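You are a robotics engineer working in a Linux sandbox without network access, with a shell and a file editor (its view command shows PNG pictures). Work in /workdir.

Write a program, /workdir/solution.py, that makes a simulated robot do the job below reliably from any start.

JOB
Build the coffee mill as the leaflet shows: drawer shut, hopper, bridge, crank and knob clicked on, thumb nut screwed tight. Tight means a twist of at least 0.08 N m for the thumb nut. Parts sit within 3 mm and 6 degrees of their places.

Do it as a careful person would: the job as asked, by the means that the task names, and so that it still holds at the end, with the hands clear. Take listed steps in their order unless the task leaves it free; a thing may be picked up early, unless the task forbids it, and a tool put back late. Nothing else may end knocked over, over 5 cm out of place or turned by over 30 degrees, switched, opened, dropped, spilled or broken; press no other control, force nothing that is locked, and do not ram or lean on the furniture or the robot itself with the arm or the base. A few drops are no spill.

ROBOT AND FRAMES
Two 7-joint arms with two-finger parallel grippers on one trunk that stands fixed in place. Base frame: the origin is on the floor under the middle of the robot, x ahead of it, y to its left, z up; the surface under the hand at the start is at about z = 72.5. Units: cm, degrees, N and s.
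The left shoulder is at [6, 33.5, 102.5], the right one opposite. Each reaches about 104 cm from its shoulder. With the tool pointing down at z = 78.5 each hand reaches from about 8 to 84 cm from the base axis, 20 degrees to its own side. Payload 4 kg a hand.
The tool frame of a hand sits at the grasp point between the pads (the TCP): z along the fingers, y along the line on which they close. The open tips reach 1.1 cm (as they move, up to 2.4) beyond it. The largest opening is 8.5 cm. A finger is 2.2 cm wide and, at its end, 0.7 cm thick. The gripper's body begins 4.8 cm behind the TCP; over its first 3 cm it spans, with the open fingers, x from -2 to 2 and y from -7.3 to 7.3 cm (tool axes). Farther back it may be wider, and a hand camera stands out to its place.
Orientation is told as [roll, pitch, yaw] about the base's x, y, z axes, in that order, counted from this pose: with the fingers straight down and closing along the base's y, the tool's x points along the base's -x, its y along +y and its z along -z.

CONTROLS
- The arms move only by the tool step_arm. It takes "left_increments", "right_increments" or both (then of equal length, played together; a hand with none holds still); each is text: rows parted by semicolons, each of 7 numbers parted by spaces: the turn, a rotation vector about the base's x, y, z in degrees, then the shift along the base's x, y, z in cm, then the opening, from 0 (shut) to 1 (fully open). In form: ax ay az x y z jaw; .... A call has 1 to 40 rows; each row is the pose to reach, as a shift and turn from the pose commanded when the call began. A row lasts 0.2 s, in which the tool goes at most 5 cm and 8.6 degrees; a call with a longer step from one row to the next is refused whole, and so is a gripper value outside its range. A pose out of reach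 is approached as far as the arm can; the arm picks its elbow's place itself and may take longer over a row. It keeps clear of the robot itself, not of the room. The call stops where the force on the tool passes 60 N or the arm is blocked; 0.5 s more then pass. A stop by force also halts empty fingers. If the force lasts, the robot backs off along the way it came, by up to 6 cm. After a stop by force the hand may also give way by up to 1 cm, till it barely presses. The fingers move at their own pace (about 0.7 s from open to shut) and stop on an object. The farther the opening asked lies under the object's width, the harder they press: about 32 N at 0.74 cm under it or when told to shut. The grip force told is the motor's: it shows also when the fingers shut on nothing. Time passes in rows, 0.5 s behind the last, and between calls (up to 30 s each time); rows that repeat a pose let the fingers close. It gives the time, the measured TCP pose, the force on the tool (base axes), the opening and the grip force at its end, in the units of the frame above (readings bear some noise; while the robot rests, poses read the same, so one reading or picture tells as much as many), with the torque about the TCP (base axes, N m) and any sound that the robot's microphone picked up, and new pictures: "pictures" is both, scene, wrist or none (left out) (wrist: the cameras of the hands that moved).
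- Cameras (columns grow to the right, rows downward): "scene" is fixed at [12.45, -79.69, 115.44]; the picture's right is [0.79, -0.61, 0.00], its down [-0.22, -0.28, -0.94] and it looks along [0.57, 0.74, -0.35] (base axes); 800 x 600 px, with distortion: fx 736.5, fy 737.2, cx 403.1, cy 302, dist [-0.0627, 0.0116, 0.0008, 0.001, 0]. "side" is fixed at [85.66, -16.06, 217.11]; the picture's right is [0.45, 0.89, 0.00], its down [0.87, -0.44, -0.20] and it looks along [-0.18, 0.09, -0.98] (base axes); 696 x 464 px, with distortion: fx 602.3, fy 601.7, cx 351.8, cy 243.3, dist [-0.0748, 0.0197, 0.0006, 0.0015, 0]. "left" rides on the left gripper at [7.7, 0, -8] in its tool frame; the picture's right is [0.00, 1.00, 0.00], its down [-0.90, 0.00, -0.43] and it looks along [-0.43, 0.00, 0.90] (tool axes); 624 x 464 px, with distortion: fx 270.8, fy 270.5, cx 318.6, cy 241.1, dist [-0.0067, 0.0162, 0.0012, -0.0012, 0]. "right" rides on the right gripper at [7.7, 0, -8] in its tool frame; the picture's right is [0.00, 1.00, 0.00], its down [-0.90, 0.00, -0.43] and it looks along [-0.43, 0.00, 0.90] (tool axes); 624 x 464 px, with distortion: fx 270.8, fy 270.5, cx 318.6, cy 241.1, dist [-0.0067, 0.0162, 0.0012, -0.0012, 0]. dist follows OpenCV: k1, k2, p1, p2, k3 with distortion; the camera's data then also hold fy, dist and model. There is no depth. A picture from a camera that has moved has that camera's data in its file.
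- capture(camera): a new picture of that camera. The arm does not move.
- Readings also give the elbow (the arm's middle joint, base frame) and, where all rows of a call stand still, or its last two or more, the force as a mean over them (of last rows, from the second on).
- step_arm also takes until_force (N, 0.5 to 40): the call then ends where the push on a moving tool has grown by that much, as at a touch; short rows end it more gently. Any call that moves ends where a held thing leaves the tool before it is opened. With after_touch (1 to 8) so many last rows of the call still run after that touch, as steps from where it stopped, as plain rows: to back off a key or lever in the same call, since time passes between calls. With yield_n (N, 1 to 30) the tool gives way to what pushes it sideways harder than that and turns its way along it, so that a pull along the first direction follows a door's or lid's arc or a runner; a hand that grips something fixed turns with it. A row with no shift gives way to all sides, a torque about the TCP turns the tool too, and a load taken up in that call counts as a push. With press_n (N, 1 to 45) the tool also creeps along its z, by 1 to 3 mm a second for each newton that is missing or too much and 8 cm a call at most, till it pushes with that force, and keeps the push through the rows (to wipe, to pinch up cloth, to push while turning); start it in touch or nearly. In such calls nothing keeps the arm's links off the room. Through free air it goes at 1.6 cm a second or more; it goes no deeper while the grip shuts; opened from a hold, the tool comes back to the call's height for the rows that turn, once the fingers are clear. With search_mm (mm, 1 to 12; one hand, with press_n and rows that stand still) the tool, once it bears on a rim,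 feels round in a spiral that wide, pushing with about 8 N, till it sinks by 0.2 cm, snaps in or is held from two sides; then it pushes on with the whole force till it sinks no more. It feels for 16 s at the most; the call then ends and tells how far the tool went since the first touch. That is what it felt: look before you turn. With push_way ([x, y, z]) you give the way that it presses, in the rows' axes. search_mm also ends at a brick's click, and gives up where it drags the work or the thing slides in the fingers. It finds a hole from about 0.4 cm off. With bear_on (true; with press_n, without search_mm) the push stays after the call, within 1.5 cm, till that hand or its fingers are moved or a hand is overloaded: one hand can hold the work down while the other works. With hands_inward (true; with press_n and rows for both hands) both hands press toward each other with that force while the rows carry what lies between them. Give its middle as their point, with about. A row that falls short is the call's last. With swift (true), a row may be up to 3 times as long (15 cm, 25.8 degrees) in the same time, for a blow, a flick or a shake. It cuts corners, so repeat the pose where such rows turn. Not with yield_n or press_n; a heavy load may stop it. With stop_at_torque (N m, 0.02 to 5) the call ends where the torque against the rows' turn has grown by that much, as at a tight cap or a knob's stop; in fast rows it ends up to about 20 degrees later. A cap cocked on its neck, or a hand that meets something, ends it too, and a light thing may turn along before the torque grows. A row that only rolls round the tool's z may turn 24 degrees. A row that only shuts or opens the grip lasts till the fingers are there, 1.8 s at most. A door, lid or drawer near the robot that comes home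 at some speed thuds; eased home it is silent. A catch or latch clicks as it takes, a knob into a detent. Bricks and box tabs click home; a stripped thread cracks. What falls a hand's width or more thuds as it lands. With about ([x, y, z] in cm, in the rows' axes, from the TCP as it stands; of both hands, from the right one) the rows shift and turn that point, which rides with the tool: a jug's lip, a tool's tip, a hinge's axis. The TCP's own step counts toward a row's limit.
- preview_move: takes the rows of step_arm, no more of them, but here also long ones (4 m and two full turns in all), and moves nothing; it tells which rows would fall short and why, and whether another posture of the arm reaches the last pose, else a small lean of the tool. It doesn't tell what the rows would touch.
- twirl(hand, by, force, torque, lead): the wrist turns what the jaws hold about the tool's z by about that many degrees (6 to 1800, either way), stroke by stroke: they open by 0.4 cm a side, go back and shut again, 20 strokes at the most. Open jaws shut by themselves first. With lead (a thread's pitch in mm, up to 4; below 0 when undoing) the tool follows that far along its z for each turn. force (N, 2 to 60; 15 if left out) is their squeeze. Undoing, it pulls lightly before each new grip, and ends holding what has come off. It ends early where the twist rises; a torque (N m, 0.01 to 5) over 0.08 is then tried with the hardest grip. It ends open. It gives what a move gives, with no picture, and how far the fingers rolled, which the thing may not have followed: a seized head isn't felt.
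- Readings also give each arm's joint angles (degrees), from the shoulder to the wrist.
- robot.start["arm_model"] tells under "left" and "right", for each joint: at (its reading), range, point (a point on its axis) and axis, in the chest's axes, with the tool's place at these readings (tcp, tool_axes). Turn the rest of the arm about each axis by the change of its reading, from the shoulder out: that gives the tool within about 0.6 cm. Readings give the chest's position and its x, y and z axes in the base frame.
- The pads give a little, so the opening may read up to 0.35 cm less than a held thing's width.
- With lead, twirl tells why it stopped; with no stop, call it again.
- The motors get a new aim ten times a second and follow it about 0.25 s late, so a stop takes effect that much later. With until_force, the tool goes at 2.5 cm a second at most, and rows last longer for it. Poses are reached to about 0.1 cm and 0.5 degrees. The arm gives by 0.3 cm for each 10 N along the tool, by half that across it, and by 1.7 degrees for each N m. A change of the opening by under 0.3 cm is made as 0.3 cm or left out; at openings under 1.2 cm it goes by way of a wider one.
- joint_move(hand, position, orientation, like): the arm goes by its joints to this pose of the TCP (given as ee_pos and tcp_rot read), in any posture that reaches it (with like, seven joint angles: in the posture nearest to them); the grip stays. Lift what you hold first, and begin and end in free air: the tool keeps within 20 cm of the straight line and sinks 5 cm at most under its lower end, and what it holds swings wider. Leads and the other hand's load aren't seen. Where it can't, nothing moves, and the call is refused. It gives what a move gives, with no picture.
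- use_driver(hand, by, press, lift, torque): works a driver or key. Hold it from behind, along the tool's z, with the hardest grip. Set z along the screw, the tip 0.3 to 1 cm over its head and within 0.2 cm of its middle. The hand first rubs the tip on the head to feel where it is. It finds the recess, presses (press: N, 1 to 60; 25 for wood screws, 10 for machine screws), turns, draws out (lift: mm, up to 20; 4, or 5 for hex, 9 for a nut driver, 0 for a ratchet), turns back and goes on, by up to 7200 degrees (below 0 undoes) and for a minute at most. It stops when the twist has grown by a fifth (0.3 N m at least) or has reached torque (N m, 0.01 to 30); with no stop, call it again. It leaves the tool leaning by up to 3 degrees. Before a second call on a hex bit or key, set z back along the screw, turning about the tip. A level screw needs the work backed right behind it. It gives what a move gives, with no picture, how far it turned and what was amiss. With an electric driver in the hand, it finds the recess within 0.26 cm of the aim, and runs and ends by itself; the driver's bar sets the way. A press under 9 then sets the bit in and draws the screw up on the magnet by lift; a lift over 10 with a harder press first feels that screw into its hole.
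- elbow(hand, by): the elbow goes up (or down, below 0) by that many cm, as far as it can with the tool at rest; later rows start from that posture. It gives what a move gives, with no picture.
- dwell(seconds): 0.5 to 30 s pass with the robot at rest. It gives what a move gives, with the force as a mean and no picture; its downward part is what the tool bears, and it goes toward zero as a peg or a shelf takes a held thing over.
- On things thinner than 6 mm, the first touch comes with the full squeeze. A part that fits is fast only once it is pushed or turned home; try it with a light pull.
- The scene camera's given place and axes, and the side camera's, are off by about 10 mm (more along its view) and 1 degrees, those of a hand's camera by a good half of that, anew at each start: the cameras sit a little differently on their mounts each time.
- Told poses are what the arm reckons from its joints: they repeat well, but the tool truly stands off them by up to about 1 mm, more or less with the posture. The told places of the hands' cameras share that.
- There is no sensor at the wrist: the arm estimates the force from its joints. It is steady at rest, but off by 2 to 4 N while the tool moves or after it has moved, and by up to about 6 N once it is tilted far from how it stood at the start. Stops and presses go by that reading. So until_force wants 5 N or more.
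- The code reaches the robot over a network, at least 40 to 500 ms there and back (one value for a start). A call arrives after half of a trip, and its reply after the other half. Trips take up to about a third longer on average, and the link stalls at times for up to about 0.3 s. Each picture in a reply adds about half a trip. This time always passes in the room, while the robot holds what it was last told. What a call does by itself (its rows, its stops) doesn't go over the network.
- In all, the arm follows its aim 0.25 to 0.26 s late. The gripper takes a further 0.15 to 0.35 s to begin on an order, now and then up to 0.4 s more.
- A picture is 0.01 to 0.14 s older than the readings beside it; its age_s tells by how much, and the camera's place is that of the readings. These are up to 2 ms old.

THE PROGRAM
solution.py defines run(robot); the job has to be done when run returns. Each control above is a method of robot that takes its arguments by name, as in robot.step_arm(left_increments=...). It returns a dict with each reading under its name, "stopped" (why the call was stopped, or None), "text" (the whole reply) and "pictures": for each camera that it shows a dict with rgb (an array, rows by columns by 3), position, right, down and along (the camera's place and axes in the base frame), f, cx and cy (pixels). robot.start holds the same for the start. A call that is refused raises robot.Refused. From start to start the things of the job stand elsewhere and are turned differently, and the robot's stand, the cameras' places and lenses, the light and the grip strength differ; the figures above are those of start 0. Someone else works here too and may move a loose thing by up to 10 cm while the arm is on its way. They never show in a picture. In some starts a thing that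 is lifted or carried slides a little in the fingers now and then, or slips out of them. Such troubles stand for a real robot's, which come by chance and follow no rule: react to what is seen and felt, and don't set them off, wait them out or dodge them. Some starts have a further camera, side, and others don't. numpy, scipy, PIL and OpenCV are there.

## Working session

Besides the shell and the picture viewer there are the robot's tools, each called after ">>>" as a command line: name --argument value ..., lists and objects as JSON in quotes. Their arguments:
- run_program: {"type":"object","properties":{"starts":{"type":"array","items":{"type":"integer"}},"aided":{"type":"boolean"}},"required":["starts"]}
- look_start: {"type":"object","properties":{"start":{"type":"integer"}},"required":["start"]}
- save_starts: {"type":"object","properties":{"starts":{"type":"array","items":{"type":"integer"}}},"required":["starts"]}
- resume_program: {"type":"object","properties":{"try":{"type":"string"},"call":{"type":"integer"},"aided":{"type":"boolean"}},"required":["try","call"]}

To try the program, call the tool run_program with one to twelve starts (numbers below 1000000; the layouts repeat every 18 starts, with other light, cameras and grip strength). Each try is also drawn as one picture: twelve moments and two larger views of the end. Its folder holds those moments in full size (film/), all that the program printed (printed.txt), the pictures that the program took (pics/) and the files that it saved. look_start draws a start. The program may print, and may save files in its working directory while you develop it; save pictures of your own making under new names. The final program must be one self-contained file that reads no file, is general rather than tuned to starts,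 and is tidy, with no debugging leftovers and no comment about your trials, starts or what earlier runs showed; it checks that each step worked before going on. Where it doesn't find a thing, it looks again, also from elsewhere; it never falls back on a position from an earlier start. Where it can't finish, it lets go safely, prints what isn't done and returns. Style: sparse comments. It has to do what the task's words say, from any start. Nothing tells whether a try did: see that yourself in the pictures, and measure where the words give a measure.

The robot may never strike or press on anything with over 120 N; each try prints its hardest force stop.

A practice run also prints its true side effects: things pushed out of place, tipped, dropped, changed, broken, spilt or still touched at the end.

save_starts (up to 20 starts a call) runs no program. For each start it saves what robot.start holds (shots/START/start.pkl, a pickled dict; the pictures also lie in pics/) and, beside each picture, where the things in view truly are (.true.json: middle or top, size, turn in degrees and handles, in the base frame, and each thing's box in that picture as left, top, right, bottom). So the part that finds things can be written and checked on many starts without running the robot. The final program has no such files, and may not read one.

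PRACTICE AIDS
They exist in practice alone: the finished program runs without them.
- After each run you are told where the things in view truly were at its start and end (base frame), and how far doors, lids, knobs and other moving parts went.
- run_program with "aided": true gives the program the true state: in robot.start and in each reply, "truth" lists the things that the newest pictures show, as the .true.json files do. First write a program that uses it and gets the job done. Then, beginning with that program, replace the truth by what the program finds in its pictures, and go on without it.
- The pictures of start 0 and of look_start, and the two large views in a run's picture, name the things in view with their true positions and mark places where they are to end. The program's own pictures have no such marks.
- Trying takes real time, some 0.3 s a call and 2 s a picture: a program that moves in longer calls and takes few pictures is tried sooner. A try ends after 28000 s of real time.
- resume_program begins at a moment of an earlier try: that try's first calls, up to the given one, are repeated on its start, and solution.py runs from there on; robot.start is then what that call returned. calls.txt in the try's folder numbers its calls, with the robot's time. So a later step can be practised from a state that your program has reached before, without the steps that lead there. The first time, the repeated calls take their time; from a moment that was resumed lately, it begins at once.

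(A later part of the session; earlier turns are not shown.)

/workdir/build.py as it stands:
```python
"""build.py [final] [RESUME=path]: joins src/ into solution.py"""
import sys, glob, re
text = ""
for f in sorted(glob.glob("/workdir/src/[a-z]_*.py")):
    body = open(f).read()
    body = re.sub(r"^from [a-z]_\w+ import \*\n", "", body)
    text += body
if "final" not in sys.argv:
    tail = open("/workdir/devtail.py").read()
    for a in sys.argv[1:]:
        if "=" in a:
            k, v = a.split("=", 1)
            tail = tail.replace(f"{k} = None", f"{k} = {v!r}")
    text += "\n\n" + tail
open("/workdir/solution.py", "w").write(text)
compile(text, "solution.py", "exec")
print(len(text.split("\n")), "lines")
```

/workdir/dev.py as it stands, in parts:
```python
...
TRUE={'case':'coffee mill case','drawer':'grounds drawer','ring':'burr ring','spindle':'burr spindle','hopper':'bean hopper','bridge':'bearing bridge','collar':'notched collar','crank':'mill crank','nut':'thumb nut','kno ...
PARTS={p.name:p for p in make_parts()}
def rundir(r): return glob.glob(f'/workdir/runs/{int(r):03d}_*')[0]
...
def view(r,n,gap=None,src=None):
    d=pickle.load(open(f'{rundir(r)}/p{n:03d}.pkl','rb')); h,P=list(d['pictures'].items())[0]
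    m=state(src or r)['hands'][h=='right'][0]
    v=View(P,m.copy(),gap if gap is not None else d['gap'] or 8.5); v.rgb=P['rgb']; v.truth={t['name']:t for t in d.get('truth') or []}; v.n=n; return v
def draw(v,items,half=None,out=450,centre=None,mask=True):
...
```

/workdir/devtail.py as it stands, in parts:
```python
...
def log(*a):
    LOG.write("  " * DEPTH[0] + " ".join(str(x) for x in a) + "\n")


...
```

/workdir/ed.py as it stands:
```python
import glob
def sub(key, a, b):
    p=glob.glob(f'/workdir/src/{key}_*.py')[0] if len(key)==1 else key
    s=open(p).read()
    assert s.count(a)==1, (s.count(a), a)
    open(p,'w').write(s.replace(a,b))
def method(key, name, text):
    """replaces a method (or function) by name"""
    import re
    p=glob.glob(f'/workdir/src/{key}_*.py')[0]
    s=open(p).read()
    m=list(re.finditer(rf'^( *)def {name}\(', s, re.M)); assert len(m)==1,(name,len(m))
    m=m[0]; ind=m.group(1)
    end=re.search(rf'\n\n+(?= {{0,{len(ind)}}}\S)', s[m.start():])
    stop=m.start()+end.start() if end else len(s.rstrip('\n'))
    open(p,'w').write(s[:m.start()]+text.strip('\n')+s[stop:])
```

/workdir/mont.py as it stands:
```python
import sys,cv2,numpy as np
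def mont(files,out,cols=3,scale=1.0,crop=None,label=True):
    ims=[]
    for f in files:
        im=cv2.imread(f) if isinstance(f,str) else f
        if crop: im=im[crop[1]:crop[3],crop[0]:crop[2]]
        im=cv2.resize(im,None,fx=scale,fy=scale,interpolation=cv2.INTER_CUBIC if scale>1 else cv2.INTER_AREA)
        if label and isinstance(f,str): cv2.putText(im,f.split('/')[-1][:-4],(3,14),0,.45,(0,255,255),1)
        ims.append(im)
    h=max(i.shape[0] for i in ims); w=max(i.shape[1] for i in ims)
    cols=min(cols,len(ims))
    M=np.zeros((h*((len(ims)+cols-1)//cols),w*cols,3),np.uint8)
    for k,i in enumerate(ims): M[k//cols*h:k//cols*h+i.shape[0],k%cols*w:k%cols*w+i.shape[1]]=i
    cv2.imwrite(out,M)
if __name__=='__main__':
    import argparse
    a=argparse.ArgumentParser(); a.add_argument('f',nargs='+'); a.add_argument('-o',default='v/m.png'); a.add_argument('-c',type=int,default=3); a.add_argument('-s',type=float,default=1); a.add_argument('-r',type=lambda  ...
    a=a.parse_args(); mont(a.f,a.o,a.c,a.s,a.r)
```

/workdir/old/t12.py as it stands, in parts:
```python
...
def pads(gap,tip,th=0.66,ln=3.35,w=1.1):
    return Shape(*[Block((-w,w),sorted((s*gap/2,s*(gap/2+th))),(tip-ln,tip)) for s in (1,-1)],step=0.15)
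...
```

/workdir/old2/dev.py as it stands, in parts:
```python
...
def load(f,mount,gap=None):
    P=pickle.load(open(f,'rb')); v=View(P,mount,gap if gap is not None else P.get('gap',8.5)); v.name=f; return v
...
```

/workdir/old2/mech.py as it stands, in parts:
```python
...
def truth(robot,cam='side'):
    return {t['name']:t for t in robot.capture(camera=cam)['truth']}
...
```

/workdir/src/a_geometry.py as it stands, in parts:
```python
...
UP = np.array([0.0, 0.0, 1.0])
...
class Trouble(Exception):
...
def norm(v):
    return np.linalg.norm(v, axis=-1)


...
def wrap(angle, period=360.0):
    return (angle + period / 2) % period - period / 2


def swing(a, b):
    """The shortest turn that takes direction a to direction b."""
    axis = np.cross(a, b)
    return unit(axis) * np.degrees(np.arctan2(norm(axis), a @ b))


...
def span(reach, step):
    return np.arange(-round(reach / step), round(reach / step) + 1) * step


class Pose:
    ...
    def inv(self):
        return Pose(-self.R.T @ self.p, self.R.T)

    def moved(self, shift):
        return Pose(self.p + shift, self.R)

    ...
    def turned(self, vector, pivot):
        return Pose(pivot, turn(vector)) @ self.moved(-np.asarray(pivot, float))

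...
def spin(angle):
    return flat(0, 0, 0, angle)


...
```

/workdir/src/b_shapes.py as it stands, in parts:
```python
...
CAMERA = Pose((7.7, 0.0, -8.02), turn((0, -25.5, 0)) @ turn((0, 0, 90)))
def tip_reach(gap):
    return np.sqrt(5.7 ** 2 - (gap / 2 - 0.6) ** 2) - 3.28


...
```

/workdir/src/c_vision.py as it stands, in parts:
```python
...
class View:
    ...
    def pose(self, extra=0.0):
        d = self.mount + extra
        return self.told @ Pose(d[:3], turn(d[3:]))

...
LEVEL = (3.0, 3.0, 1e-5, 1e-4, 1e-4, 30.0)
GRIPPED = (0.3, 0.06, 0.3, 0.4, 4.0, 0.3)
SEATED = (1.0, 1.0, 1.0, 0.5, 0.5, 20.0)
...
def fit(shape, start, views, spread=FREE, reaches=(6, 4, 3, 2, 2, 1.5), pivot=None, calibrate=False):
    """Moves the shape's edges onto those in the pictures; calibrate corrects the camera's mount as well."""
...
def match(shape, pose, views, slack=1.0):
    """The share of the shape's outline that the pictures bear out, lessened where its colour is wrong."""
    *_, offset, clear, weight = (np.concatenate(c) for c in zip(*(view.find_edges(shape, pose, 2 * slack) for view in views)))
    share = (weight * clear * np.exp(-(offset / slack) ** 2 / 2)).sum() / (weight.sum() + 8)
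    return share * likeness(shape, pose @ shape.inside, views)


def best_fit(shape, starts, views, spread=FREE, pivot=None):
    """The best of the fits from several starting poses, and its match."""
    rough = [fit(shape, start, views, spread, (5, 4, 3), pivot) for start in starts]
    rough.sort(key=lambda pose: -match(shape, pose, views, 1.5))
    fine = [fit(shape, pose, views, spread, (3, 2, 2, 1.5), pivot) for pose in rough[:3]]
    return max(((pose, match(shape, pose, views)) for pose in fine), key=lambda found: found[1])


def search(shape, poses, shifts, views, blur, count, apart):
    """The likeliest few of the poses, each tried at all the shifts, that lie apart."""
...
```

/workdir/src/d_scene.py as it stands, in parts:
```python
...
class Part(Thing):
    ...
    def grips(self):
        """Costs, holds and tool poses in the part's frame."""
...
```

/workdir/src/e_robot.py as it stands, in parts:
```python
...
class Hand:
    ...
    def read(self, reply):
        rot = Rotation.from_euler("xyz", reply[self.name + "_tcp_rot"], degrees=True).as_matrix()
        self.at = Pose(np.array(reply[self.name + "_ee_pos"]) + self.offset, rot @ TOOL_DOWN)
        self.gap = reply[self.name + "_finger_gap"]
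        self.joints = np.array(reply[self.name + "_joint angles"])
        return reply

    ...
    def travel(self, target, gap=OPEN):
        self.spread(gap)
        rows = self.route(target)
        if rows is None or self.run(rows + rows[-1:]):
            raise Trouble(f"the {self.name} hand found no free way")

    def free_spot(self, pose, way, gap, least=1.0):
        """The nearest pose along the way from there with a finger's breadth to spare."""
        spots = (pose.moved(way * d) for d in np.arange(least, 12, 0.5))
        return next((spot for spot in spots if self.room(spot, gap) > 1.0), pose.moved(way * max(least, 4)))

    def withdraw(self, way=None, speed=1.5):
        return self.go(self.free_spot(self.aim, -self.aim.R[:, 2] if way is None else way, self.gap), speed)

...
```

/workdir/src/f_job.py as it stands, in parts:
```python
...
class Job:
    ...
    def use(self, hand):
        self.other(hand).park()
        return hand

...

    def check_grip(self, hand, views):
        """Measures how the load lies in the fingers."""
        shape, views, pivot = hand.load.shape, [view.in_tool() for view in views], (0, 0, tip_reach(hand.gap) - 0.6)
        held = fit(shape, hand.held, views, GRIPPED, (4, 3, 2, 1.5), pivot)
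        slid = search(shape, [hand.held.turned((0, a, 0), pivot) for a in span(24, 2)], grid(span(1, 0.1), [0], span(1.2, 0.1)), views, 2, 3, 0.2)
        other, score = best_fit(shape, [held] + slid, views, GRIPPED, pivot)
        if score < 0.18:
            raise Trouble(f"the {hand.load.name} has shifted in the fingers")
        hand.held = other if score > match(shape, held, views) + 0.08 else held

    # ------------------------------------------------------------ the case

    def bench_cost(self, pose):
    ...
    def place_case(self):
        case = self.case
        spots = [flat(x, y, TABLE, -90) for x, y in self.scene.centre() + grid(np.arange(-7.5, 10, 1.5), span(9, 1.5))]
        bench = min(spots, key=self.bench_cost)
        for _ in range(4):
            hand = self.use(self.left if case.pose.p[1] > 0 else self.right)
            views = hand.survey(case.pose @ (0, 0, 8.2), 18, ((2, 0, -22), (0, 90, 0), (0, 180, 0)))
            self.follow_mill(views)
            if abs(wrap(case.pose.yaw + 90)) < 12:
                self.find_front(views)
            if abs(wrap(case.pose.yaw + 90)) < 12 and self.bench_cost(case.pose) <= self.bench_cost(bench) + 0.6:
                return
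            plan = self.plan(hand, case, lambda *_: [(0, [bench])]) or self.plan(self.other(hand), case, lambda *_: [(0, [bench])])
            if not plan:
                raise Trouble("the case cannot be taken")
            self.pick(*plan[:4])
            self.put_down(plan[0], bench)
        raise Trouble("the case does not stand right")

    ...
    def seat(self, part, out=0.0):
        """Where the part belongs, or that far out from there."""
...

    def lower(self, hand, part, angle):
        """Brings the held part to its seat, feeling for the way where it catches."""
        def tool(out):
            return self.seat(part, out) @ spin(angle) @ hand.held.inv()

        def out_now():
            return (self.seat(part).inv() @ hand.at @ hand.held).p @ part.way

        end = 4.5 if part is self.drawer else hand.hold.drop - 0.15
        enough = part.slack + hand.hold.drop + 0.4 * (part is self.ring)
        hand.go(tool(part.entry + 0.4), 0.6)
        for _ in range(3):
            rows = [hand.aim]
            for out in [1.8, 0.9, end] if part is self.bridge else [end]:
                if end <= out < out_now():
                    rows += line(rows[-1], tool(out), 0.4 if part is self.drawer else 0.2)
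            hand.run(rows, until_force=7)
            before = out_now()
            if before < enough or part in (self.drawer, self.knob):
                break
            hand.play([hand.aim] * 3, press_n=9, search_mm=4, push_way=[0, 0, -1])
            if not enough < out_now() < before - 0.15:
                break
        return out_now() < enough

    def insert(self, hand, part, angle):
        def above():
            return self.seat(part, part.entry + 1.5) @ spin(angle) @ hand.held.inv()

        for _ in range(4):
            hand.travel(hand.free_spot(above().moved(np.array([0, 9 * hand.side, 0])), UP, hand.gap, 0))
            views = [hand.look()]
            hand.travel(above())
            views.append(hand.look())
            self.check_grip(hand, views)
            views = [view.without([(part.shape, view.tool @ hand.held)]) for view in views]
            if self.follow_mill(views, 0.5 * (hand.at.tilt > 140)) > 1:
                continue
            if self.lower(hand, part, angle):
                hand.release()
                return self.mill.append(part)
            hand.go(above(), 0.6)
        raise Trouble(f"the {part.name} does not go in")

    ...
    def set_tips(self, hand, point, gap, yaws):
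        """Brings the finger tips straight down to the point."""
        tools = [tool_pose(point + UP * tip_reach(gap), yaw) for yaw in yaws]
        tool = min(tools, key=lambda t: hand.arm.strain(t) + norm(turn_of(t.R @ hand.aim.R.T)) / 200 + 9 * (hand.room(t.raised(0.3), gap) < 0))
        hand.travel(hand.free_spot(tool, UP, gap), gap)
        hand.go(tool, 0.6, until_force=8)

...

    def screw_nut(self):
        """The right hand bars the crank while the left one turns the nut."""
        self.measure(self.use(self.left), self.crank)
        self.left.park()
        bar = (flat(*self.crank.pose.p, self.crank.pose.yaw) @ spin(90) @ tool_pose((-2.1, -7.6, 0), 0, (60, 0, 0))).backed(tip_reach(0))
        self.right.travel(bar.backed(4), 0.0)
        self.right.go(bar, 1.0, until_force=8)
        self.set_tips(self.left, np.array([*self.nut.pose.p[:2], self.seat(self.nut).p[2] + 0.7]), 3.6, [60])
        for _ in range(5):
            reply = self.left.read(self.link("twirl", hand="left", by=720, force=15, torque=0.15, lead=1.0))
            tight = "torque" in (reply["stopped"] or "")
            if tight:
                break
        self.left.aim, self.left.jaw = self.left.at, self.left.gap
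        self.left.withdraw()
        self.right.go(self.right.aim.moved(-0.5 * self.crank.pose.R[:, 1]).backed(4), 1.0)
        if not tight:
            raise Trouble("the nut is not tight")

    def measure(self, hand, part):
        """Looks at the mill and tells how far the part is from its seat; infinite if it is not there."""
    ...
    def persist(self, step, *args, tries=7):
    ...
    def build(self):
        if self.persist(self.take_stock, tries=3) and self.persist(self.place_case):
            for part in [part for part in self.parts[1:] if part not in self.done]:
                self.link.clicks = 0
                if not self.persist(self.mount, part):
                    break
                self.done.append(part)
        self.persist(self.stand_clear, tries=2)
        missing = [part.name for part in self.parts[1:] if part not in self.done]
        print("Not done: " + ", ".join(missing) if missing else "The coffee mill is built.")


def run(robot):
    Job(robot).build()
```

```bash
cd /workdir && cat > t.py <<'E'
from ed import *
method('c','in_tool','''
    def held_at(self, tool):
        """The same picture as if the tool had stood there."""
        twin = copy.copy(self)
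        twin.told, twin.tool = tool @ CAMERA, tool
        return twin
''')
sub('c',"GRIPPED = (0.3, 0.06, 0.3, 0.4, 4.0, 0.3)","GRIPPED = (0.004, 0.03, 0.3, 0.2, 3.0, 0.2)")
method('f','check_grip','''
    def check_grip(self, hand, views):
        """Measures how far the load has slid down and swung round between the pads."""
        tool = spin(np.degrees(np.arctan2(*hand.at.R[:2, 1]))) @ Pose(R=hand.at.R)
        shape, views, pivot = hand.load.shape, [view.held_at(tool) for view in views], tool @ (0, 0, tip_reach(hand.gap) - 0.6)
        held = fit(shape, tool @ hand.held, views, GRIPPED, (4, 3, 2, 1.5), pivot)
        slid = search(shape, [held.turned((0, a, 0), pivot) for a in span(24, 2)], np.outer(span(1.5, 0.1), UP), views, 2, 3, 0.2)
        other, score = best_fit(shape, [held] + slid, views, GRIPPED, pivot)
        if score < 0.18:
            raise Trouble(f"the {hand.load.name} has shifted in the fingers")
        hand.held = tool.inv() @ (other if score > match(shape, held, views) + 0.08 else held)
''')
E
python t.py; grep -n "< plan\|check_grip" runs/034_start47/log.txt | cut -c1-150 | head -40; cat > t.py <<'E'
from dev import *
import re,types
import f_job
def cases(r):
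    out=[]
    for l in open(rundir(r)+'/log.txt'):
        m=re.search(r'> check_grip (\w+) \[V(\d+) V(\d+)\]',l)
        if m: ns=int(m.group(2)),int(m.group(3))
        m=re.search(r'< plan \[\w+ (\w+) H([\d.]+) <(\S+) (\S+) (\S+) y(\S+) t(\S+)>',l)
        if m: name=m.group(1); g=[float(x) for x in m.groups()[1:]]; fresh=True
        if '< check_grip' in l and fresh: out.append((name,g,ns)); fresh=False
    return out
ims=[]
for r in map(int,sys.argv[1:]):
  for name,g,ns in cases(r):
    part=PARTS[name]
    c=[(norm(gr.p-g[1:4])+abs(gr.tilt-g[5])/10+abs(wrap(gr.yaw-g[4]))/100*(gr.tilt<179),c,h,gr) for c,h,gr in part.grips() if h.width==g[0]]
    _,_,hold,grip=min(c,key=lambda x:round(x[0],2)+x[1]/100)
    vs=[view(r,n,src=32 if r==33 else None) for n in ns]
    hand=types.SimpleNamespace(at=vs[-1].tool,load=part,held=grip.inv(),gap=hold.width)
    Job.check_grip(None,hand,vs)
    t=vs[-1].truth.get(TRUE[name]); mid=part.shape.middle; n0=hand.at@grip.inv(); n1=hand.at@hand.held
    print(r,name,'moved',n1@mid-n0@mid,'turn',swing(grip.inv().R[:,2],hand.held.R[:,2]),'NOM',n0@mid-t['centre'],'ERR',n1@mid-t['centre'],f"tilt {n1.tilt:.0f}/{t['tilt']}",round(match(part.shape,n1,vs[-1:]),2))
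    ims.append(draw(vs[-1],[(part.shape,n1)],out=380))
mont(ims,'v/m.png',4)
E
python t.py 34 33
```

```text
67:  < plan [right case H4.0 <-4.05 0.00 8.75 y0.0 t180.0> <56.96 -4.21 72.50 y-90.0 t0.0>] pose <63.36 -2.67 72.50 y44.1 t0.0> cpu 0.1
111:    < plan [left drawer H7.4 <0.00 1.60 2.70 y0.0 t180.0> <46.73 -4.15 73.70 y-89.3 t0.0>] pose <42.52 20.17 73.30 y-143.0 t0.0> cpu 0.0
124:      > check_grip left [V80 V82]
126:      < check_grip  CG drawer moved [-0.0, 0.08, 0.04] turned [0.6, 0.31, 0.0] ERR [-0.04, 0.02, -0.1] tilt 0/0 NOM [-0.04, 0.1, -0.05] tilt 0/0 c
182:    < plan [left ring H4.06 <0.00 0.00 4.34 y0.0 t180.0> <57.11 -4.11 79.00 y50.8 t0.0>] pose <48.33 34.25 73.21 y-0.3 t0.8> cpu 0.3
196:      > check_grip left [V113 V115]
198:      < check_grip  CG ring moved [-0.01, 0.06, 0.03] turned [0.21, -0.03, 0.0] ERR [-0.13, 0.06, -0.13] tilt 0/1 NOM [-0.08, 0.03, -0.1] tilt 0/1
235:    < plan [left spindle H0.98 <0.00 0.00 9.42 y0.0 t180.0> <57.15 -4.10 78.20 y50.7 t0.0>] pose <68.82 19.12 73.44 y-17.8 t0.6> cpu 0.2
249:      > check_grip left [V136 V138]
251:      < check_grip  CG spindle moved [-0.18, 0.02, 0.29] turned [0.73, 1.99, 0.0] ERR [0.01, 0.28, -0.37] tilt 2/1 NOM [-0.05, 0.1, -0.08] tilt 0/
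292:    < plan [right hopper H0.4 <2.18 3.77 5.20 y150.0 t174.5> <57.19 -4.13 81.15 y-69.2 t0.0>] pose <64.90 -21.22 73.30 y-22.1 t0.0> cpu 0.3
306:      > check_grip right [V161 V163]
308:      < check_grip  CG hopper moved [-0.03, 0.06, -0.01] turned [0.25, 0.09, -0.01] ERR [0.05, 0.2, -0.05] tilt 0/0 NOM [-0.0, 0.24, -0.06] tilt 0
375:    < plan [left bridge H2.14 <0.00 0.00 2.95 y0.0 t180.0> <57.09 -3.99 84.40 y92.0 t0.0>] pose <59.31 27.09 73.30 y26.0 t0.0> cpu 0.1
389:      > check_grip left [V199 V201]
391:      < check_grip  CG bridge moved [0.03, 0.08, -0.03] turned [-0.02, -0.2, -0.0] ERR [-0.16, -0.05, 0.05] tilt 0/0 NOM [-0.07, -0.02, 0.02] tilt
457:    < plan [right collar H2.9 <0.00 0.00 2.56 y0.0 t180.0> <57.05 -4.10 86.40 y91.9 t0.0>] pose <41.95 -35.04 73.30 y17.6 t0.0> cpu 1.1
471:      > check_grip right [V236 V238]
473:      < check_grip  CG collar moved [0.01, 0.02, 0.05] turned [0.04, 0.53, 0.0] ERR [0.01, 0.22, -0.04] tilt 0/0 NOM [-0.01, 0.2, 0.01] tilt 0/0 c
513:    < plan [right crank H1.92 <0.00 0.00 3.21 y0.0 t180.0> <57.20 -4.07 87.30 y-88.1 t0.0>] pose <73.78 -31.73 72.57 y-121.0 t5.1> cpu 0.0
527:      > check_grip right [V259 V261]
529:      < check_grip  CG crank moved [0.18, 0.04, -0.13] turned [0.18, 0.26, 0.0] ERR [0.01, 0.19, 0.07] tilt 0/1 NOM [-0.02, 0.01, -0.06] tilt 0/1 
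587:    < plan [right nut H2.34 <0.00 0.00 2.59 y0.0 t180.0> <57.08 -4.09 89.00 y-68.2 t0.0>] pose <48.93 -20.84 73.30 y-13.4 t0.0> cpu 0.2
601:      > check_grip right [V294 V296]
603:      < check_grip  CG nut moved [0.02, 0.02, 0.12] turned [0.03, 0.67, 0.0] ERR [0.04, 0.14, -0.15] tilt 0/0 NOM [0.03, 0.11, -0.02] tilt 0/0 cpu
689:    < plan [right knob H2.68 <-1.37 -0.37 2.68 y-165.0 t105.0> <56.51 -11.71 88.35 y92.0 t0.0>] pose <46.47 -28.67 74.19 y-20.8 t79.3> cpu 0.2
703:      > check_grip right [V347 V349]
705:      < check_grip  CG knob moved [0.28, -0.0, -0.34] turned [0.01, 1.33, 0.02] ERR [0.14, -0.04, 0.47] tilt 1/1 NOM [0.07, 0.21, 0.11] tilt 0/1 c
717:      > check_grip right [V354 V356]
719:      < check_grip  CG knob moved [-0.0, 0.0, -0.0] turned [-0.0, 0.05, -0.01] ERR [0.06, -0.04, 0.4] tilt 0/1 NOM [0.06, -0.04, 0.4] tilt 0/1 cpu
731:      > check_grip right [V361 V363]
733:      < check_grip  CG knob moved [0.01, 0.0, -0.01] turned [-0.01, -0.05, -0.03] ERR [0.09, -0.07, 0.42] tilt 0/1 NOM [0.09, -0.07, 0.41] tilt 0/
745:      > check_grip right [V368 V370]
747:      < check_grip  CG knob moved [-0.01, 0.0, 0.01] turned [-0.01, -0.03, -0.05] ERR [0.1, -0.09, 0.41] tilt 0/1 NOM [0.1, -0.09, 0.42] tilt 0/1 
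785:    < plan [right knob H2.68 <-1.27 0.00 3.04 y180.0 t120.0> <56.54 -11.69 88.35 y92.0 t0.0>] pose <46.24 -28.57 74.03 y-4.7 t74.8> cpu 0.2
799:      > check_grip right [V394 V396]
801:      < check_grip  CG knob moved [0.06, 0.0, -0.05] turned [0.05, -4.79, 0.09] ERR [0.02, 0.11, 0.18] tilt 5/4 NOM [0.02, 0.12, 0.1] tilt 0/4 cpuTraceback (most recent call last):
  File "/workdir/t.py", line 21, in <module>
    Job.check_grip(None,hand,vs)
    ~~~~~~~~~~~~~~^^^^^^^^^^^^^^
  File "/workdir/src/f_job.py", line 212, in check_grip
    raise Trouble(f"the {hand.load.name} has shifted in the fingers")
a_geometry.Trouble: the drawer has shifted in the fingers
```

View /workdir/v/m.png

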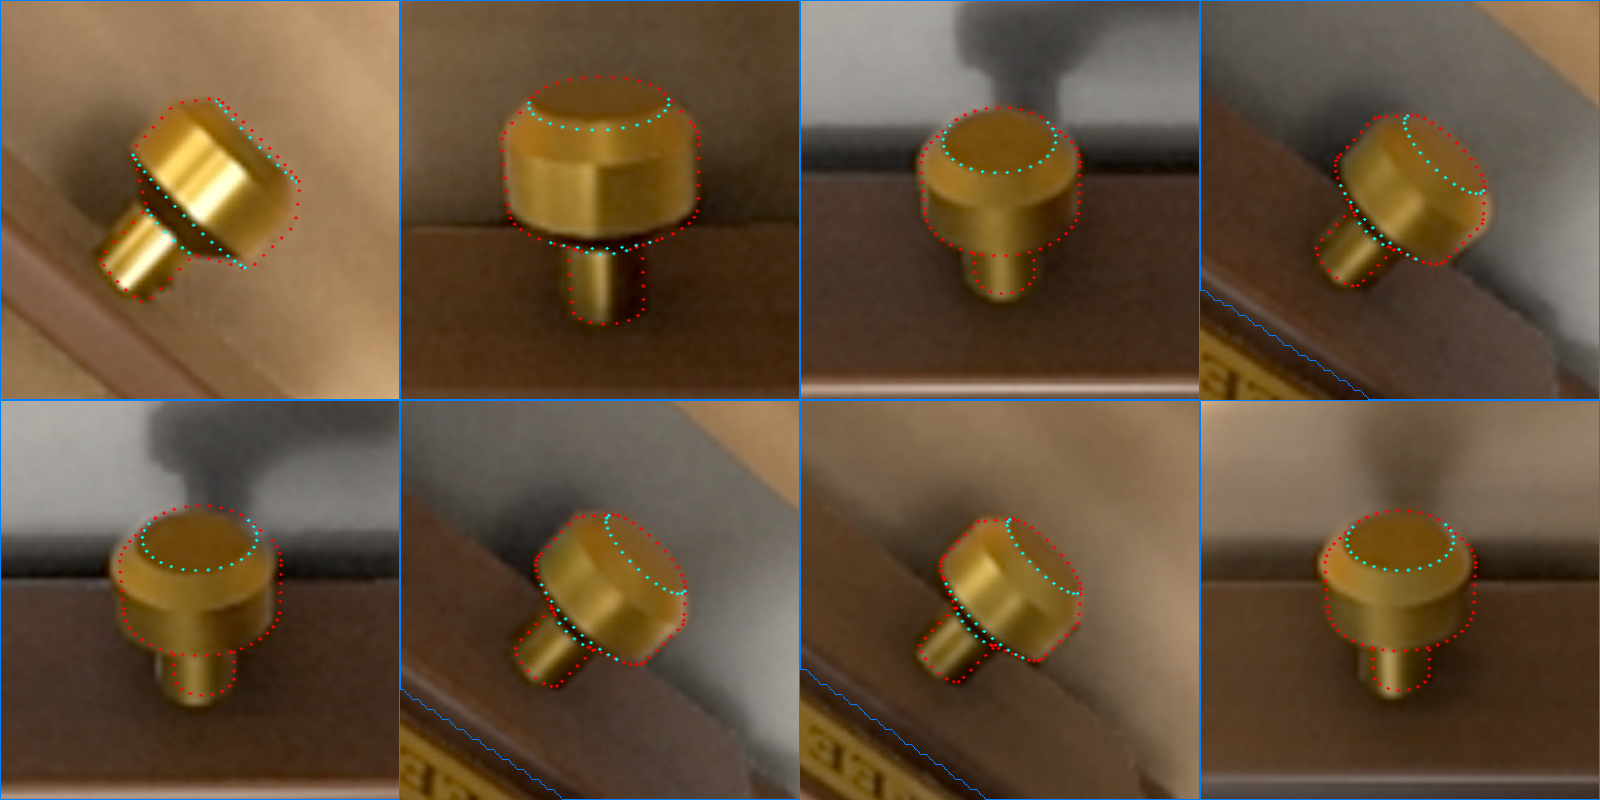

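```bash
cd /workdir && python - <<'E'
s=open('t.py').read()
s=s.replace("""    _,_,hold,grip=min(c,key=lambda x:round(x[0],2)+x[1]/100)
    vs=[view(r,n,src=32 if r==33 else None) for n in ns]
""","""    vs=[view(r,n,src=32 if r==33 else None) for n in ns]
    _,_,hold,grip=min([x for x in c if x[0]<0.1],key=lambda x:norm(vs[-1].tool@x[3].inv()@part.shape.middle-vs[-1].truth[TRUE[name]]['centre']))
""")
open('t.py','w').write(s)
E
python t.py 34 33
```

```text
34 drawer moved [-0.   -0.07 -0.04] turn [0.42 0.33 0.  ] NOM [-0.04  0.1  -0.05] ERR [-0.04  0.04 -0.09] tilt 0/0 0.4
34 ring moved [-0.05  0.02 -0.02] turn [ 0.02 -0.1   0.  ] NOM [-0.08  0.03 -0.1 ] ERR [-0.13  0.05 -0.12] tilt 0/1 0.39
34 spindle moved [ 0.   -0.03 -0.01] turn [-0.06  0.75  0.  ] NOM [-0.05  0.1  -0.08] ERR [-0.04  0.07 -0.09] tilt 1/1 0.38
34 hopper moved [ 0.06 -0.03  0.02] turn [ 0.07  0.08 -0.01] NOM [-0.    0.24 -0.06] ERR [ 0.06  0.21 -0.04] tilt 0/0 0.56
34 bridge moved [-0.08 -0.   -0.  ] turn [-0.   -0.32 -0.  ] NOM [-0.07 -0.02  0.02] ERR [-0.16 -0.02  0.02] tilt 0/0 0.66
34 collar moved [ 0.01  0.01 -0.05] turn [0.   0.35 0.  ] NOM [-0.01  0.2   0.01] ERR [ 0.01  0.22 -0.04] tilt 0/0 0.57
34 crank moved [ 0.05 -0.   -0.07] turn [ 0.01 -1.    0.  ] NOM [-0.02  0.01 -0.06] ERR [ 0.03  0.01 -0.13] tilt 1/1 0.65
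34 nut moved [ 0.02  0.01 -0.16] turn [0.01 0.23 0.  ] NOM [ 0.03  0.11 -0.02] ERR [ 0.04  0.12 -0.18] tilt 0/0 0.48
34 knob moved [ 0.01 -0.02  0.09] turn [ 0.   -2.52  0.01] NOM [0.07 0.21 0.11] ERR [0.08 0.19 0.2 ] tilt 2/1 0.43
34 knob moved [ 0.   -0.03  0.12] turn [ 0.02 -4.57  0.03] NOM [0.02 0.12 0.1 ] ERR [0.02 0.09 0.22] tilt 5/4 0.7
33 drawer moved [ 0.   -0.04 -0.04] turn [-0.15 -0.22 -0.  ] NOM [ 0.1   0.09 -0.04] ERR [ 0.1   0.05 -0.08] tilt 0/0 0.21
33 ring moved [-0.01  0.04 -0.01] turn [-0.04 -1.57 -0.  ] NOM [ 0.02  0.05 -0.18] ERR [ 0.    0.09 -0.19] tilt 2/0 0.28
```

View /workdir/v/m.png

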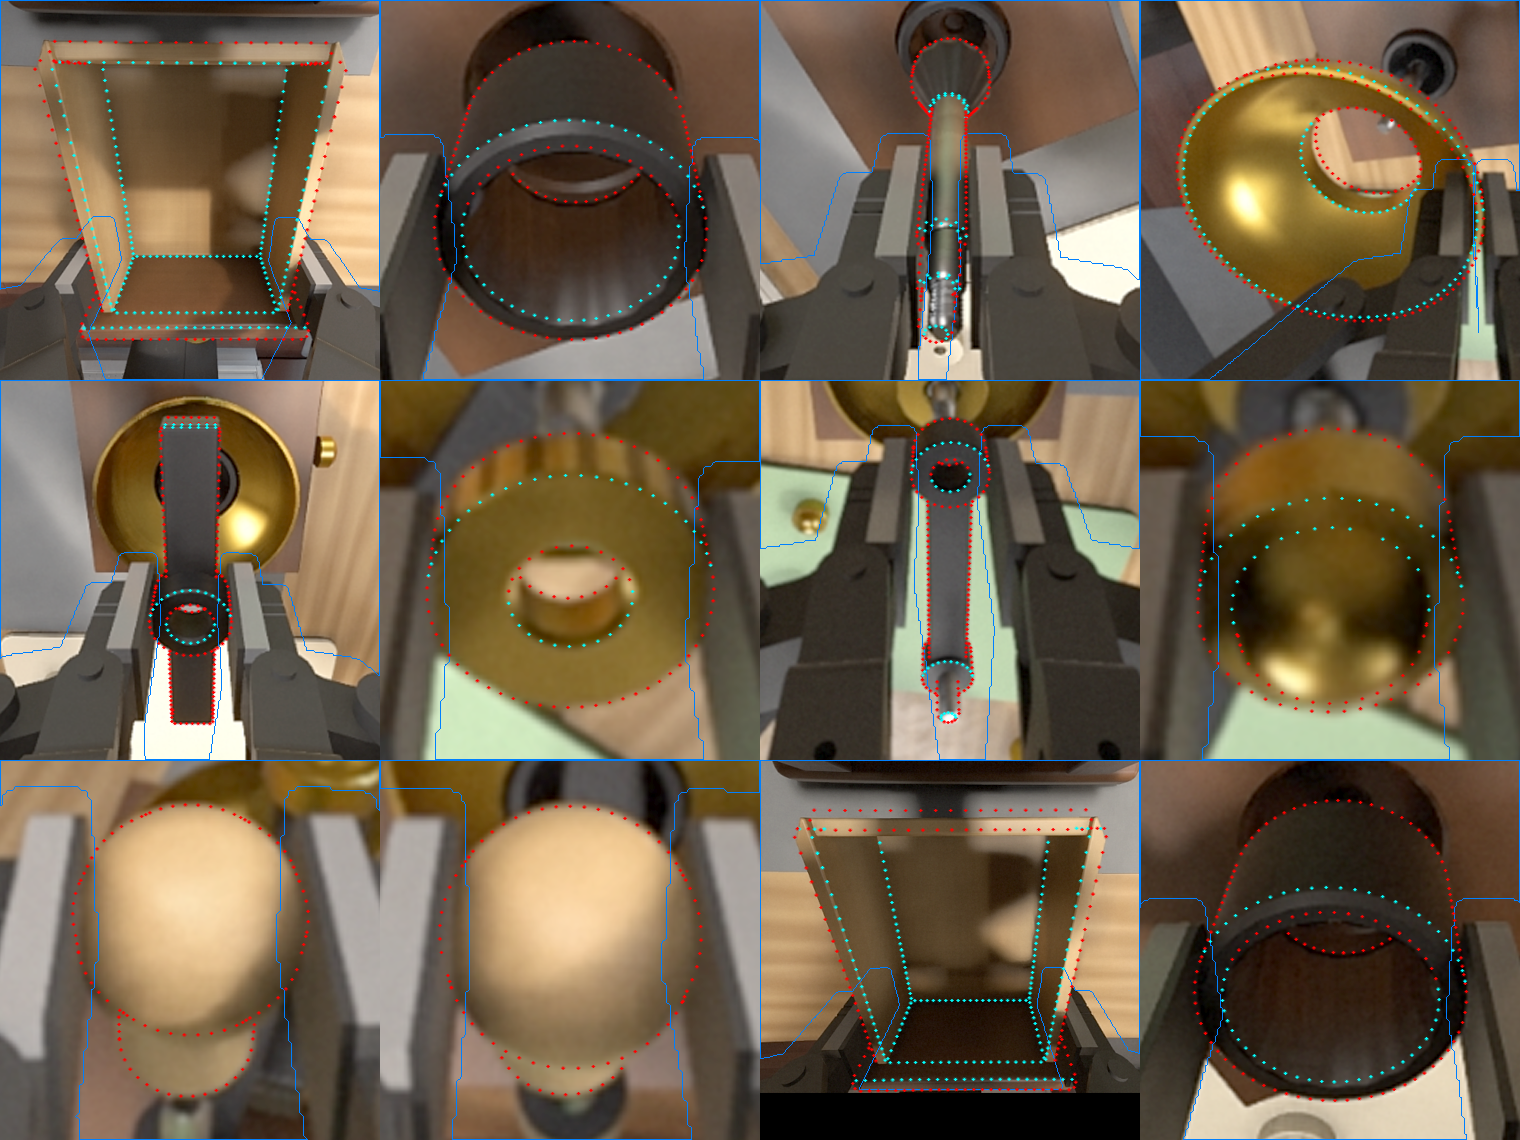

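```bash
cd /workdir && cat > t.py <<'E'
from ed import *
sub('f',"if score < 0.18:","if score < 0.18 - 0.1 * self.boldness:")
sub('f','''    def lower(self, hand, part, angle):
        """Brings the held part to its seat, feeling for the way where it catches."""
        def tool(out):
            return self.seat(part, out) @ spin(angle) @ hand.held.inv()
''','''    def lower(self, hand, part, angle, aside):
        """Brings the held part to its seat, feeling for the way where it catches."""
        def tool(out):
            return self.seat(part, out).moved(aside) @ spin(angle) @ hand.held.inv()
''')
sub('f',"""        for _ in range(4):
            hand.travel(hand.free_spot(above()""","""        for aside in [np.zeros(3)] + [spin(a) @ (0, 0.15, 0) for a in (0, 120, 240)]:
            hand.travel(hand.free_spot(above()""")
sub('f',"self.lower(hand, part, angle):","self.lower(hand, part, angle, aside):")
sub('f','''    def screw_nut(self):
        """The right hand bars the crank while the left one turns the nut."""
        self.measure(self.use(self.left), self.crank)
''','''    def align_crank(self, hand, tolerance):
        """Turns the crank to where the leaflet shows it."""
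        for _ in range(6):
            if self.measure(self.use(hand), self.crank) > 0.6:
                raise Trouble("the crank was not seen in its place")
            crank = self.crank.pose
            astray = np.clip(wrap(self.case.pose.yaw - crank.yaw), -45, 45)
            if abs(astray) < tolerance:
                return
            self.set_tips(hand, crank @ (3.9, 0, 0.3), 3.0, crank.yaw + np.array([0, 180]))
            hand.grip(1.35)
            hand.run([hand.aim.turned((0, 0, a), crank.p) for a in np.linspace(0, astray, 12)], until_force=8)
            hand.grip(3.0)
            for part in self.mill[self.mill.index(self.crank):]:
                part.pose = part.pose.turned((0, 0, astray), crank.p)
            hand.withdraw()
        raise Trouble("the crank does not turn")

    def screw_nut(self):
        """The right hand bars the crank while the left one turns the nut."""
        self.align_crank(self.left, 12)
''')
sub('f',"""                self.done.append(part)
        self.persist(self.stand_clear""","""                self.done.append(part)
            else:
                self.persist(self.align_crank, self.right, 3, tries=2)
        self.persist(self.stand_clear""")
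E
python t.py; python build.py
```

```text
1540 lines
```

>>> run_program --starts '[54,55,56,57,58,59]' --aided true

```text
start 54: the program ran to its end; ended at 932 s after 374 calls; force stops 0; side effects: cups yellow tipped; cups yellow was pushed out of place; picture: runs/035_start54/film.png
truly, at the start (base frame, cm): coffee mill case middle [58.5, -5.7, 76.6], turned 171.0 degrees; grounds drawer middle [53.7, 24.0, 75.5], turned -74.0 degrees; burr ring middle [70.0, 35.1, 74.5], turned -121.0 degrees; burr spindle middle [72.8, 17.2, 79.1], turned -91.0 degrees; notched collar middle [78.0, -41.5, 72.9], turned -75.0 degrees; bean hopper middle [75.0, -22.3, 75.3], turned -28.0 degrees; bearing bridge middle [72.8, 26.4, 74.3], turned -20.0 degrees; mill crank middle [51.0, -31.3, 74.4], turned 162.0 degrees; thumb nut middle [52.5, -40.1, 73.8], turned -23.0 degrees; crank knob middle [79.8, -34.6, 73.7], turned 26.0 degrees; green prep board middle [61.5, -29.9, 72.9], turned -104.0 degrees; cream prep board middle [62.9, 22.9, 73.4], turned -91.0 degrees
truly, at the end (base frame, cm): coffee mill case middle [57.9, -10.8, 76.6], turned -104.0 degrees; grounds drawer middle [55.2, -10.2, 75.9], turned -104.0 degrees; burr ring middle [57.6, -10.8, 80.2], turned -115.0 degrees; burr spindle middle [57.6, -10.7, 83.5], turned -64.0 degrees; notched collar middle [78.0, -41.5, 72.9], turned -75.0 degrees; bean hopper middle [57.6, -10.7, 82.7], turned 73.0 degrees; bearing bridge middle [57.6, -10.7, 85.1], turned -103.0 degrees; mill crank middle [51.0, -31.6, 74.4], turned 163.0 degrees; thumb nut middle [57.6, -10.7, 89.7], turned -4.0 degrees; crank knob middle [79.8, -34.6, 73.7], turned 26.0 degrees; green prep board middle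 [61.4, -30.2, 72.9], turned -104.0 degrees
Trouble: the collar slipped out of the fingers.
Trouble: the collar cannot be taken as it lies.
Trouble: the collar cannot be taken as it lies.
Trouble: the collar cannot be taken as it lies.
Trouble: the collar cannot be taken as it lies.
Trouble: the collar cannot be taken as it lies.
Trouble: the collar cannot be taken as it lies.
Not done: collar, crank, nut, knob
calls 374 t 931.5 cpu 150

start 55: the program ran to its end; ended at 857 s after 395 calls; force stops 0; side effects: none; picture: runs/035_start55/film.png
truly, at the start (base frame, cm): coffee mill case middle [58.3, -4.9, 76.6], turned 82.0 degrees; grounds drawer middle [61.2, 17.8, 75.5], turned 8.0 degrees; burr ring middle [51.9, 31.5, 74.8], turned 178.0 degrees; burr spindle middle [74.3, 19.0, 79.1], turned -88.0 degrees; notched collar middle [71.5, -34.2, 73.7], turned 150.0 degrees; bean hopper middle [76.7, -20.1, 75.1], turned -180.0 degrees; bearing bridge middle [73.9, 28.0, 74.3], turned 42.0 degrees; mill crank middle [61.4, -23.8, 74.4], turned 61.0 degrees; thumb nut middle [65.3, -37.9, 74.2], turned -9.0 degrees; crank knob middle [74.6, -45.8, 73.7], turned -86.0 degrees; cream prep board middle [64.1, 24.3, 73.4], turned -88.0 degrees; green prep board middle [65.1, -32.1, 72.9], turned -91.0 degrees
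truly, at the end (base frame, cm): coffee mill case middle [64.4, -1.0, 76.6], turned -90.0 degrees; grounds drawer middle [56.5, -1.0, 75.8], turned -90.0 degrees; burr ring middle [51.9, 31.5, 74.8], turned 178.0 degrees; burr spindle middle [74.3, 19.0, 79.1], turned -88.0 degrees; notched collar middle [71.5, -34.2, 73.7], turned 150.0 degrees; bean hopper middle [76.7, -20.1, 75.1], turned -180.0 degrees; bearing bridge middle [73.9, 28.0, 74.3], turned 42.0 degrees; mill crank middle [61.4, -23.8, 74.4], turned 61.0 degrees; thumb nut middle [65.3, -37.9, 74.2], turned -9.0 degrees; crank knob middle [74.6, -45.8, 73.7], turned -86.0 degrees; green prep board middle [65.1, -32.1, 72.9], turned -91.0 degrees
Trouble: the drawer has moved.
Trouble: the drawer is not in its place.
Trouble: the drawer has moved.
Trouble: the drawer has moved.
Trouble: the drawer has moved.
Trouble: the drawer has moved.
Trouble: the drawer has moved.
Not done: drawer, ring, spindle, hopper, bridge, collar, crank, nut, knob
calls 395 t 856.5 cpu 237

start 56: the program ran to its end; ended at 1522 s after 570 calls; force stops 0; side effects: none; picture: runs/035_start56/film.png
truly, at the start (base frame, cm): coffee mill case middle [65.9, 9.2, 76.6], turned 107.0 degrees; grounds drawer middle [53.9, 26.6, 75.5], turned -114.0 degrees; burr ring middle [56.8, 41.6, 74.8], turned -111.0 degrees; burr spindle middle [72.5, 26.4, 79.1], turned -92.0 degrees; notched collar middle [55.4, -19.2, 73.7], turned -27.0 degrees; bean hopper middle [74.7, -12.4, 75.3], turned 165.0 degrees; bearing bridge middle [65.8, 39.0, 74.0], turned -85.0 degrees; mill crank middle [48.2, -10.6, 74.1], turned -83.0 degrees; thumb nut middle [59.1, -30.9, 74.2], turned 11.0 degrees; crank knob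 middle [71.3, -26.9, 74.5], turned 141.0 degrees; cream prep board middle [62.7, 32.3, 73.4], turned -92.0 degrees; green prep board middle [63.7, -23.0, 72.9], turned -84.0 degrees
truly, at the end (base frame, cm): coffee mill case middle [61.5, 2.8, 76.6], turned -90.0 degrees; grounds drawer middle [58.7, 2.9, 75.9], turned -90.0 degrees; burr ring middle [61.2, 2.9, 80.2], turned 35.0 degrees; burr spindle middle [61.2, 2.8, 83.5], turned -31.0 degrees; notched collar middle [61.2, 2.8, 86.5], turned -60.0 degrees; bean hopper middle [61.2, 2.8, 82.7], turned -163.0 degrees; bearing bridge middle [61.2, 2.8, 85.1], turned -90.0 degrees; mill crank middle [61.1, -1.1, 88.0], turned -92.0 degrees; thumb nut middle [61.2, 2.7, 89.1], turned 84.0 degrees; crank knob middle [61.0, -5.1, 89.6], turned 32.0 degrees; cream prep board middle [62.6, 32.1, 73.4], turned -93.0 degrees
Trouble: the ring is not in its place.
Trouble: the collar slipped out of the fingers.
Trouble: the crank slipped out of the fingers.
Trouble: the crank cannot be taken as it lies.
Trouble: the knob slipped out of the fingers.
Trouble: the knob slipped out of the fingers.
The coffee mill is built.
calls 570 t 1522.0 cpu 164

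start 57: the program ran to its end; ended at 769 s after 323 calls; force stops 0; side effects: none; picture: runs/035_start57/film.png
truly, at the start (base frame, cm): coffee mill case middle [53.4, -11.1, 76.6], turned -176.0 degrees; grounds drawer middle [53.8, 7.0, 75.5], turned 169.0 degrees; burr ring middle [67.8, 13.4, 74.8], turned -105.0 degrees; burr spindle middle [64.2, 5.1, 79.1], turned -90.0 degrees; notched collar middle [67.5, -37.6, 73.7], turned -142.0 degrees; bean hopper middle [50.4, -45.3, 75.3], turned -19.0 degrees; bearing bridge middle [71.8, 26.5, 73.5], turned 175.0 degrees; mill crank middle [71.6, -29.1, 73.6], turned -83.0 degrees; thumb nut middle [44.1, -36.4, 74.2], turned -29.0 degrees; crank knob middle [60.9, -23.7, 74.0], turned 48.0 degrees; cream prep board middle [54.3, 10.7, 73.4], turned -90.0 degrees; green prep board middle [56.4, -36.5, 72.9], turned -81.0 degrees
truly, at the end (base frame, cm): coffee mill case middle [56.0, -11.6, 76.6], turned -90.0 degrees; grounds drawer middle [53.3, -11.7, 75.9], turned -90.0 degrees; burr ring middle [55.7, -11.6, 80.2], turned -82.0 degrees; burr spindle middle [55.7, -11.6, 83.5], turned -72.0 degrees; notched collar middle [55.7, -11.6, 86.5], turned -34.0 degrees; bean hopper middle [55.7, -11.6, 82.7], turned -77.0 degrees; bearing bridge middle [55.7, -11.6, 85.1], turned 91.0 degrees; mill crank middle [71.6, -29.1, 73.6], turned -83.0 degrees; thumb nut middle [44.1, -36.4, 74.2], turned -29.0 degrees; crank knob middle [60.9, -23.7, 74.0], turned 48.0 degrees; green prep board middle [56.4, -36.5, 72.9], turned -81.0 degrees
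Trouble: the ring slipped out of the fingers.
Trouble: the crank cannot be taken as it lies.
Trouble: the crank cannot be taken as it lies.
Trouble: the crank cannot be taken as it lies.
Trouble: the crank cannot be taken as it lies.
Trouble: the crank cannot be taken as it lies.
Trouble: the crank cannot be taken as it lies.
Trouble: the crank cannot be taken as it lies.
Not done: crank, nut, knob
calls 323 t 768.5 cpu 102

start 58: the program ran to its end; ended at 1549 s after 699 calls; force stops 0; side effects: cups yellow tipped; cups yellow was pushed out of place; pressed on breakfast table with the arm or base; picture: runs/035_start58/film.png
truly, at the start (base frame, cm): coffee mill case middle [55.7, -8.6, 76.6], turned -97.0 degrees; grounds drawer middle [38.1, 6.3, 75.5], turned 98.0 degrees; burr ring middle [42.8, 22.7, 74.8], turned 5.0 degrees; burr spindle middle [63.3, 9.6, 79.1], turned -86.0 degrees; notched collar middle [54.2, -27.0, 73.7], turned -156.0 degrees; bean hopper middle [43.1, -46.2, 75.1], turned 4.0 degrees; bearing bridge middle [60.1, 24.2, 74.0], turned 148.0 degrees; mill crank middle [62.1, -41.9, 74.1], turned -27.0 degrees; thumb nut middle [39.8, -25.0, 74.2], turned -36.0 degrees; crank knob middle [33.1, -21.0, 73.7], turned 110.0 degrees; cream prep board middle [52.9, 14.3, 73.4], turned -86.0 degrees; green prep board middle [46.2, -34.2, 72.9], turned -88.0 degrees
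truly, at the end (base frame, cm): coffee mill case middle [61.6, -0.1, 76.6], turned -147.0 degrees; grounds drawer middle [60.1, 2.2, 75.9], turned -147.0 degrees; burr ring middle [61.5, 0.1, 80.2], turned -27.0 degrees; burr spindle middle [61.5, 0.1, 83.5], turned -104.0 degrees; notched collar middle [61.5, 0.1, 86.5], turned -99.0 degrees; bean hopper middle [61.5, 0.1, 82.7], turned 55.0 degrees; bearing bridge middle [61.5, 0.1, 85.1], turned 34.0 degrees; mill crank middle [63.5, -3.2, 88.1], turned -58.0 degrees; thumb nut middle [61.5, 0.0, 89.7], turned -60.0 degrees; crank knob middle [33.1, -21.0, 73.7], turned 110.0 degrees; green prep board middle [46.2, -34.2, 72.9], turned -88.0 degrees; yellow beaker middle [55.5, -55.9, 75.3], turned -116.0 degrees; cream prep board middle [53.1, 17.6, 73.4], turned -79.0 degrees
Trouble: the case has moved.
Trouble: the drawer does not go in.
Trouble: the crank slipped out of the fingers.
Trouble: the right hand found no free way.
Trouble: the right hand found no free way.
Trouble: the crank cannot be taken as it lies.
Trouble: the left hand found no free way.
Trouble: the mill is not where it was.
Trouble: the right hand found no free way.
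Trouble: the right hand found no free way.
Trouble: the right hand found no free way.
Trouble: the right hand found no free way.
Trouble: the right hand found no free way.
Trouble: the right hand found no free way.
Trouble: the right hand found no free way.
Not done: nut, knob
calls 699 t 1548.8 cpu 194

start 59: the program ran to its end; ended at 1218 s after 541 calls; force stops 0; side effects: none; picture: runs/035_start59/film.png
truly, at the start (base frame, cm): coffee mill case middle [56.8, 5.4, 76.6], turned 89.0 degrees; grounds drawer middle [40.0, 29.8, 75.5], turned -69.0 degrees; burr ring middle [55.9, 32.2, 74.8], turned -162.0 degrees; burr spindle middle [63.8, 27.8, 79.1], turned -93.0 degrees; notched collar middle [54.5, -28.6, 73.7], turned 159.0 degrees; bean hopper middle [60.0, -10.4, 75.2], turned -168.0 degrees; bearing bridge middle [63.3, 20.3, 73.5], turned -179.0 degrees; mill crank middle [43.1, -9.4, 74.1], turned 140.0 degrees; thumb nut middle [63.7, -32.3, 74.2], turned 175.0 degrees; crank knob middle [41.4, -29.1, 74.5], turned -138.0 degrees; green prep board middle [51.2, -21.9, 72.9], turned -92.0 degrees; cream prep board middle [54.0, 33.8, 73.4], turned -93.0 degrees; yellow beaker middle [63.5, -45.0, 76.9], turned -90.0 degrees; green beaker middle [73.0, -40.5, 76.9], turned -90.0 degrees; coffee mill leaflet middle [87.7, 3.5, 85.8], turned -70.0 degrees
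truly, at the end (base frame, cm): coffee mill case middle [49.3, 6.0, 76.6], turned -86.0 degrees; grounds drawer middle [46.6, 5.7, 75.9], turned -86.0 degrees; burr ring middle [49.0, 5.9, 80.2], turned -111.0 degrees; burr spindle middle [49.0, 5.9, 83.5], turned -56.0 degrees; notched collar middle [49.0, 5.9, 86.5], turned 132.0 degrees; bean hopper middle [49.0, 5.9, 82.7], turned 149.0 degrees; bearing bridge middle [49.0, 5.9, 85.1], turned -86.0 degrees; mill crank middle [49.2, 2.0, 88.0], turned -87.0 degrees; thumb nut middle [49.0, 5.8, 89.1], turned -159.0 degrees; crank knob middle [49.4, -2.0, 89.6], turned -47.0 degrees; cream prep board middle [54.0, 33.8, 73.4], turned -93.0 degrees; yellow beaker middle [63.5, -45.0, 76.9], turned -90.0 degrees; green prep board middle [51.2, -21.9, 72.9], turned -92.0 degrees; yellow beaker lid middle [62.5, -55.5, 73.5], turned -90.0 degrees
Trouble: the drawer is not in its place.
Trouble: the drawer has shifted in the fingers.
Trouble: the left hand found no free way.
Trouble: the drawer is not in its place.
Trouble: the drawer does not go in.
The coffee mill is built.
calls 541 t 1217.4 cpu 131
```

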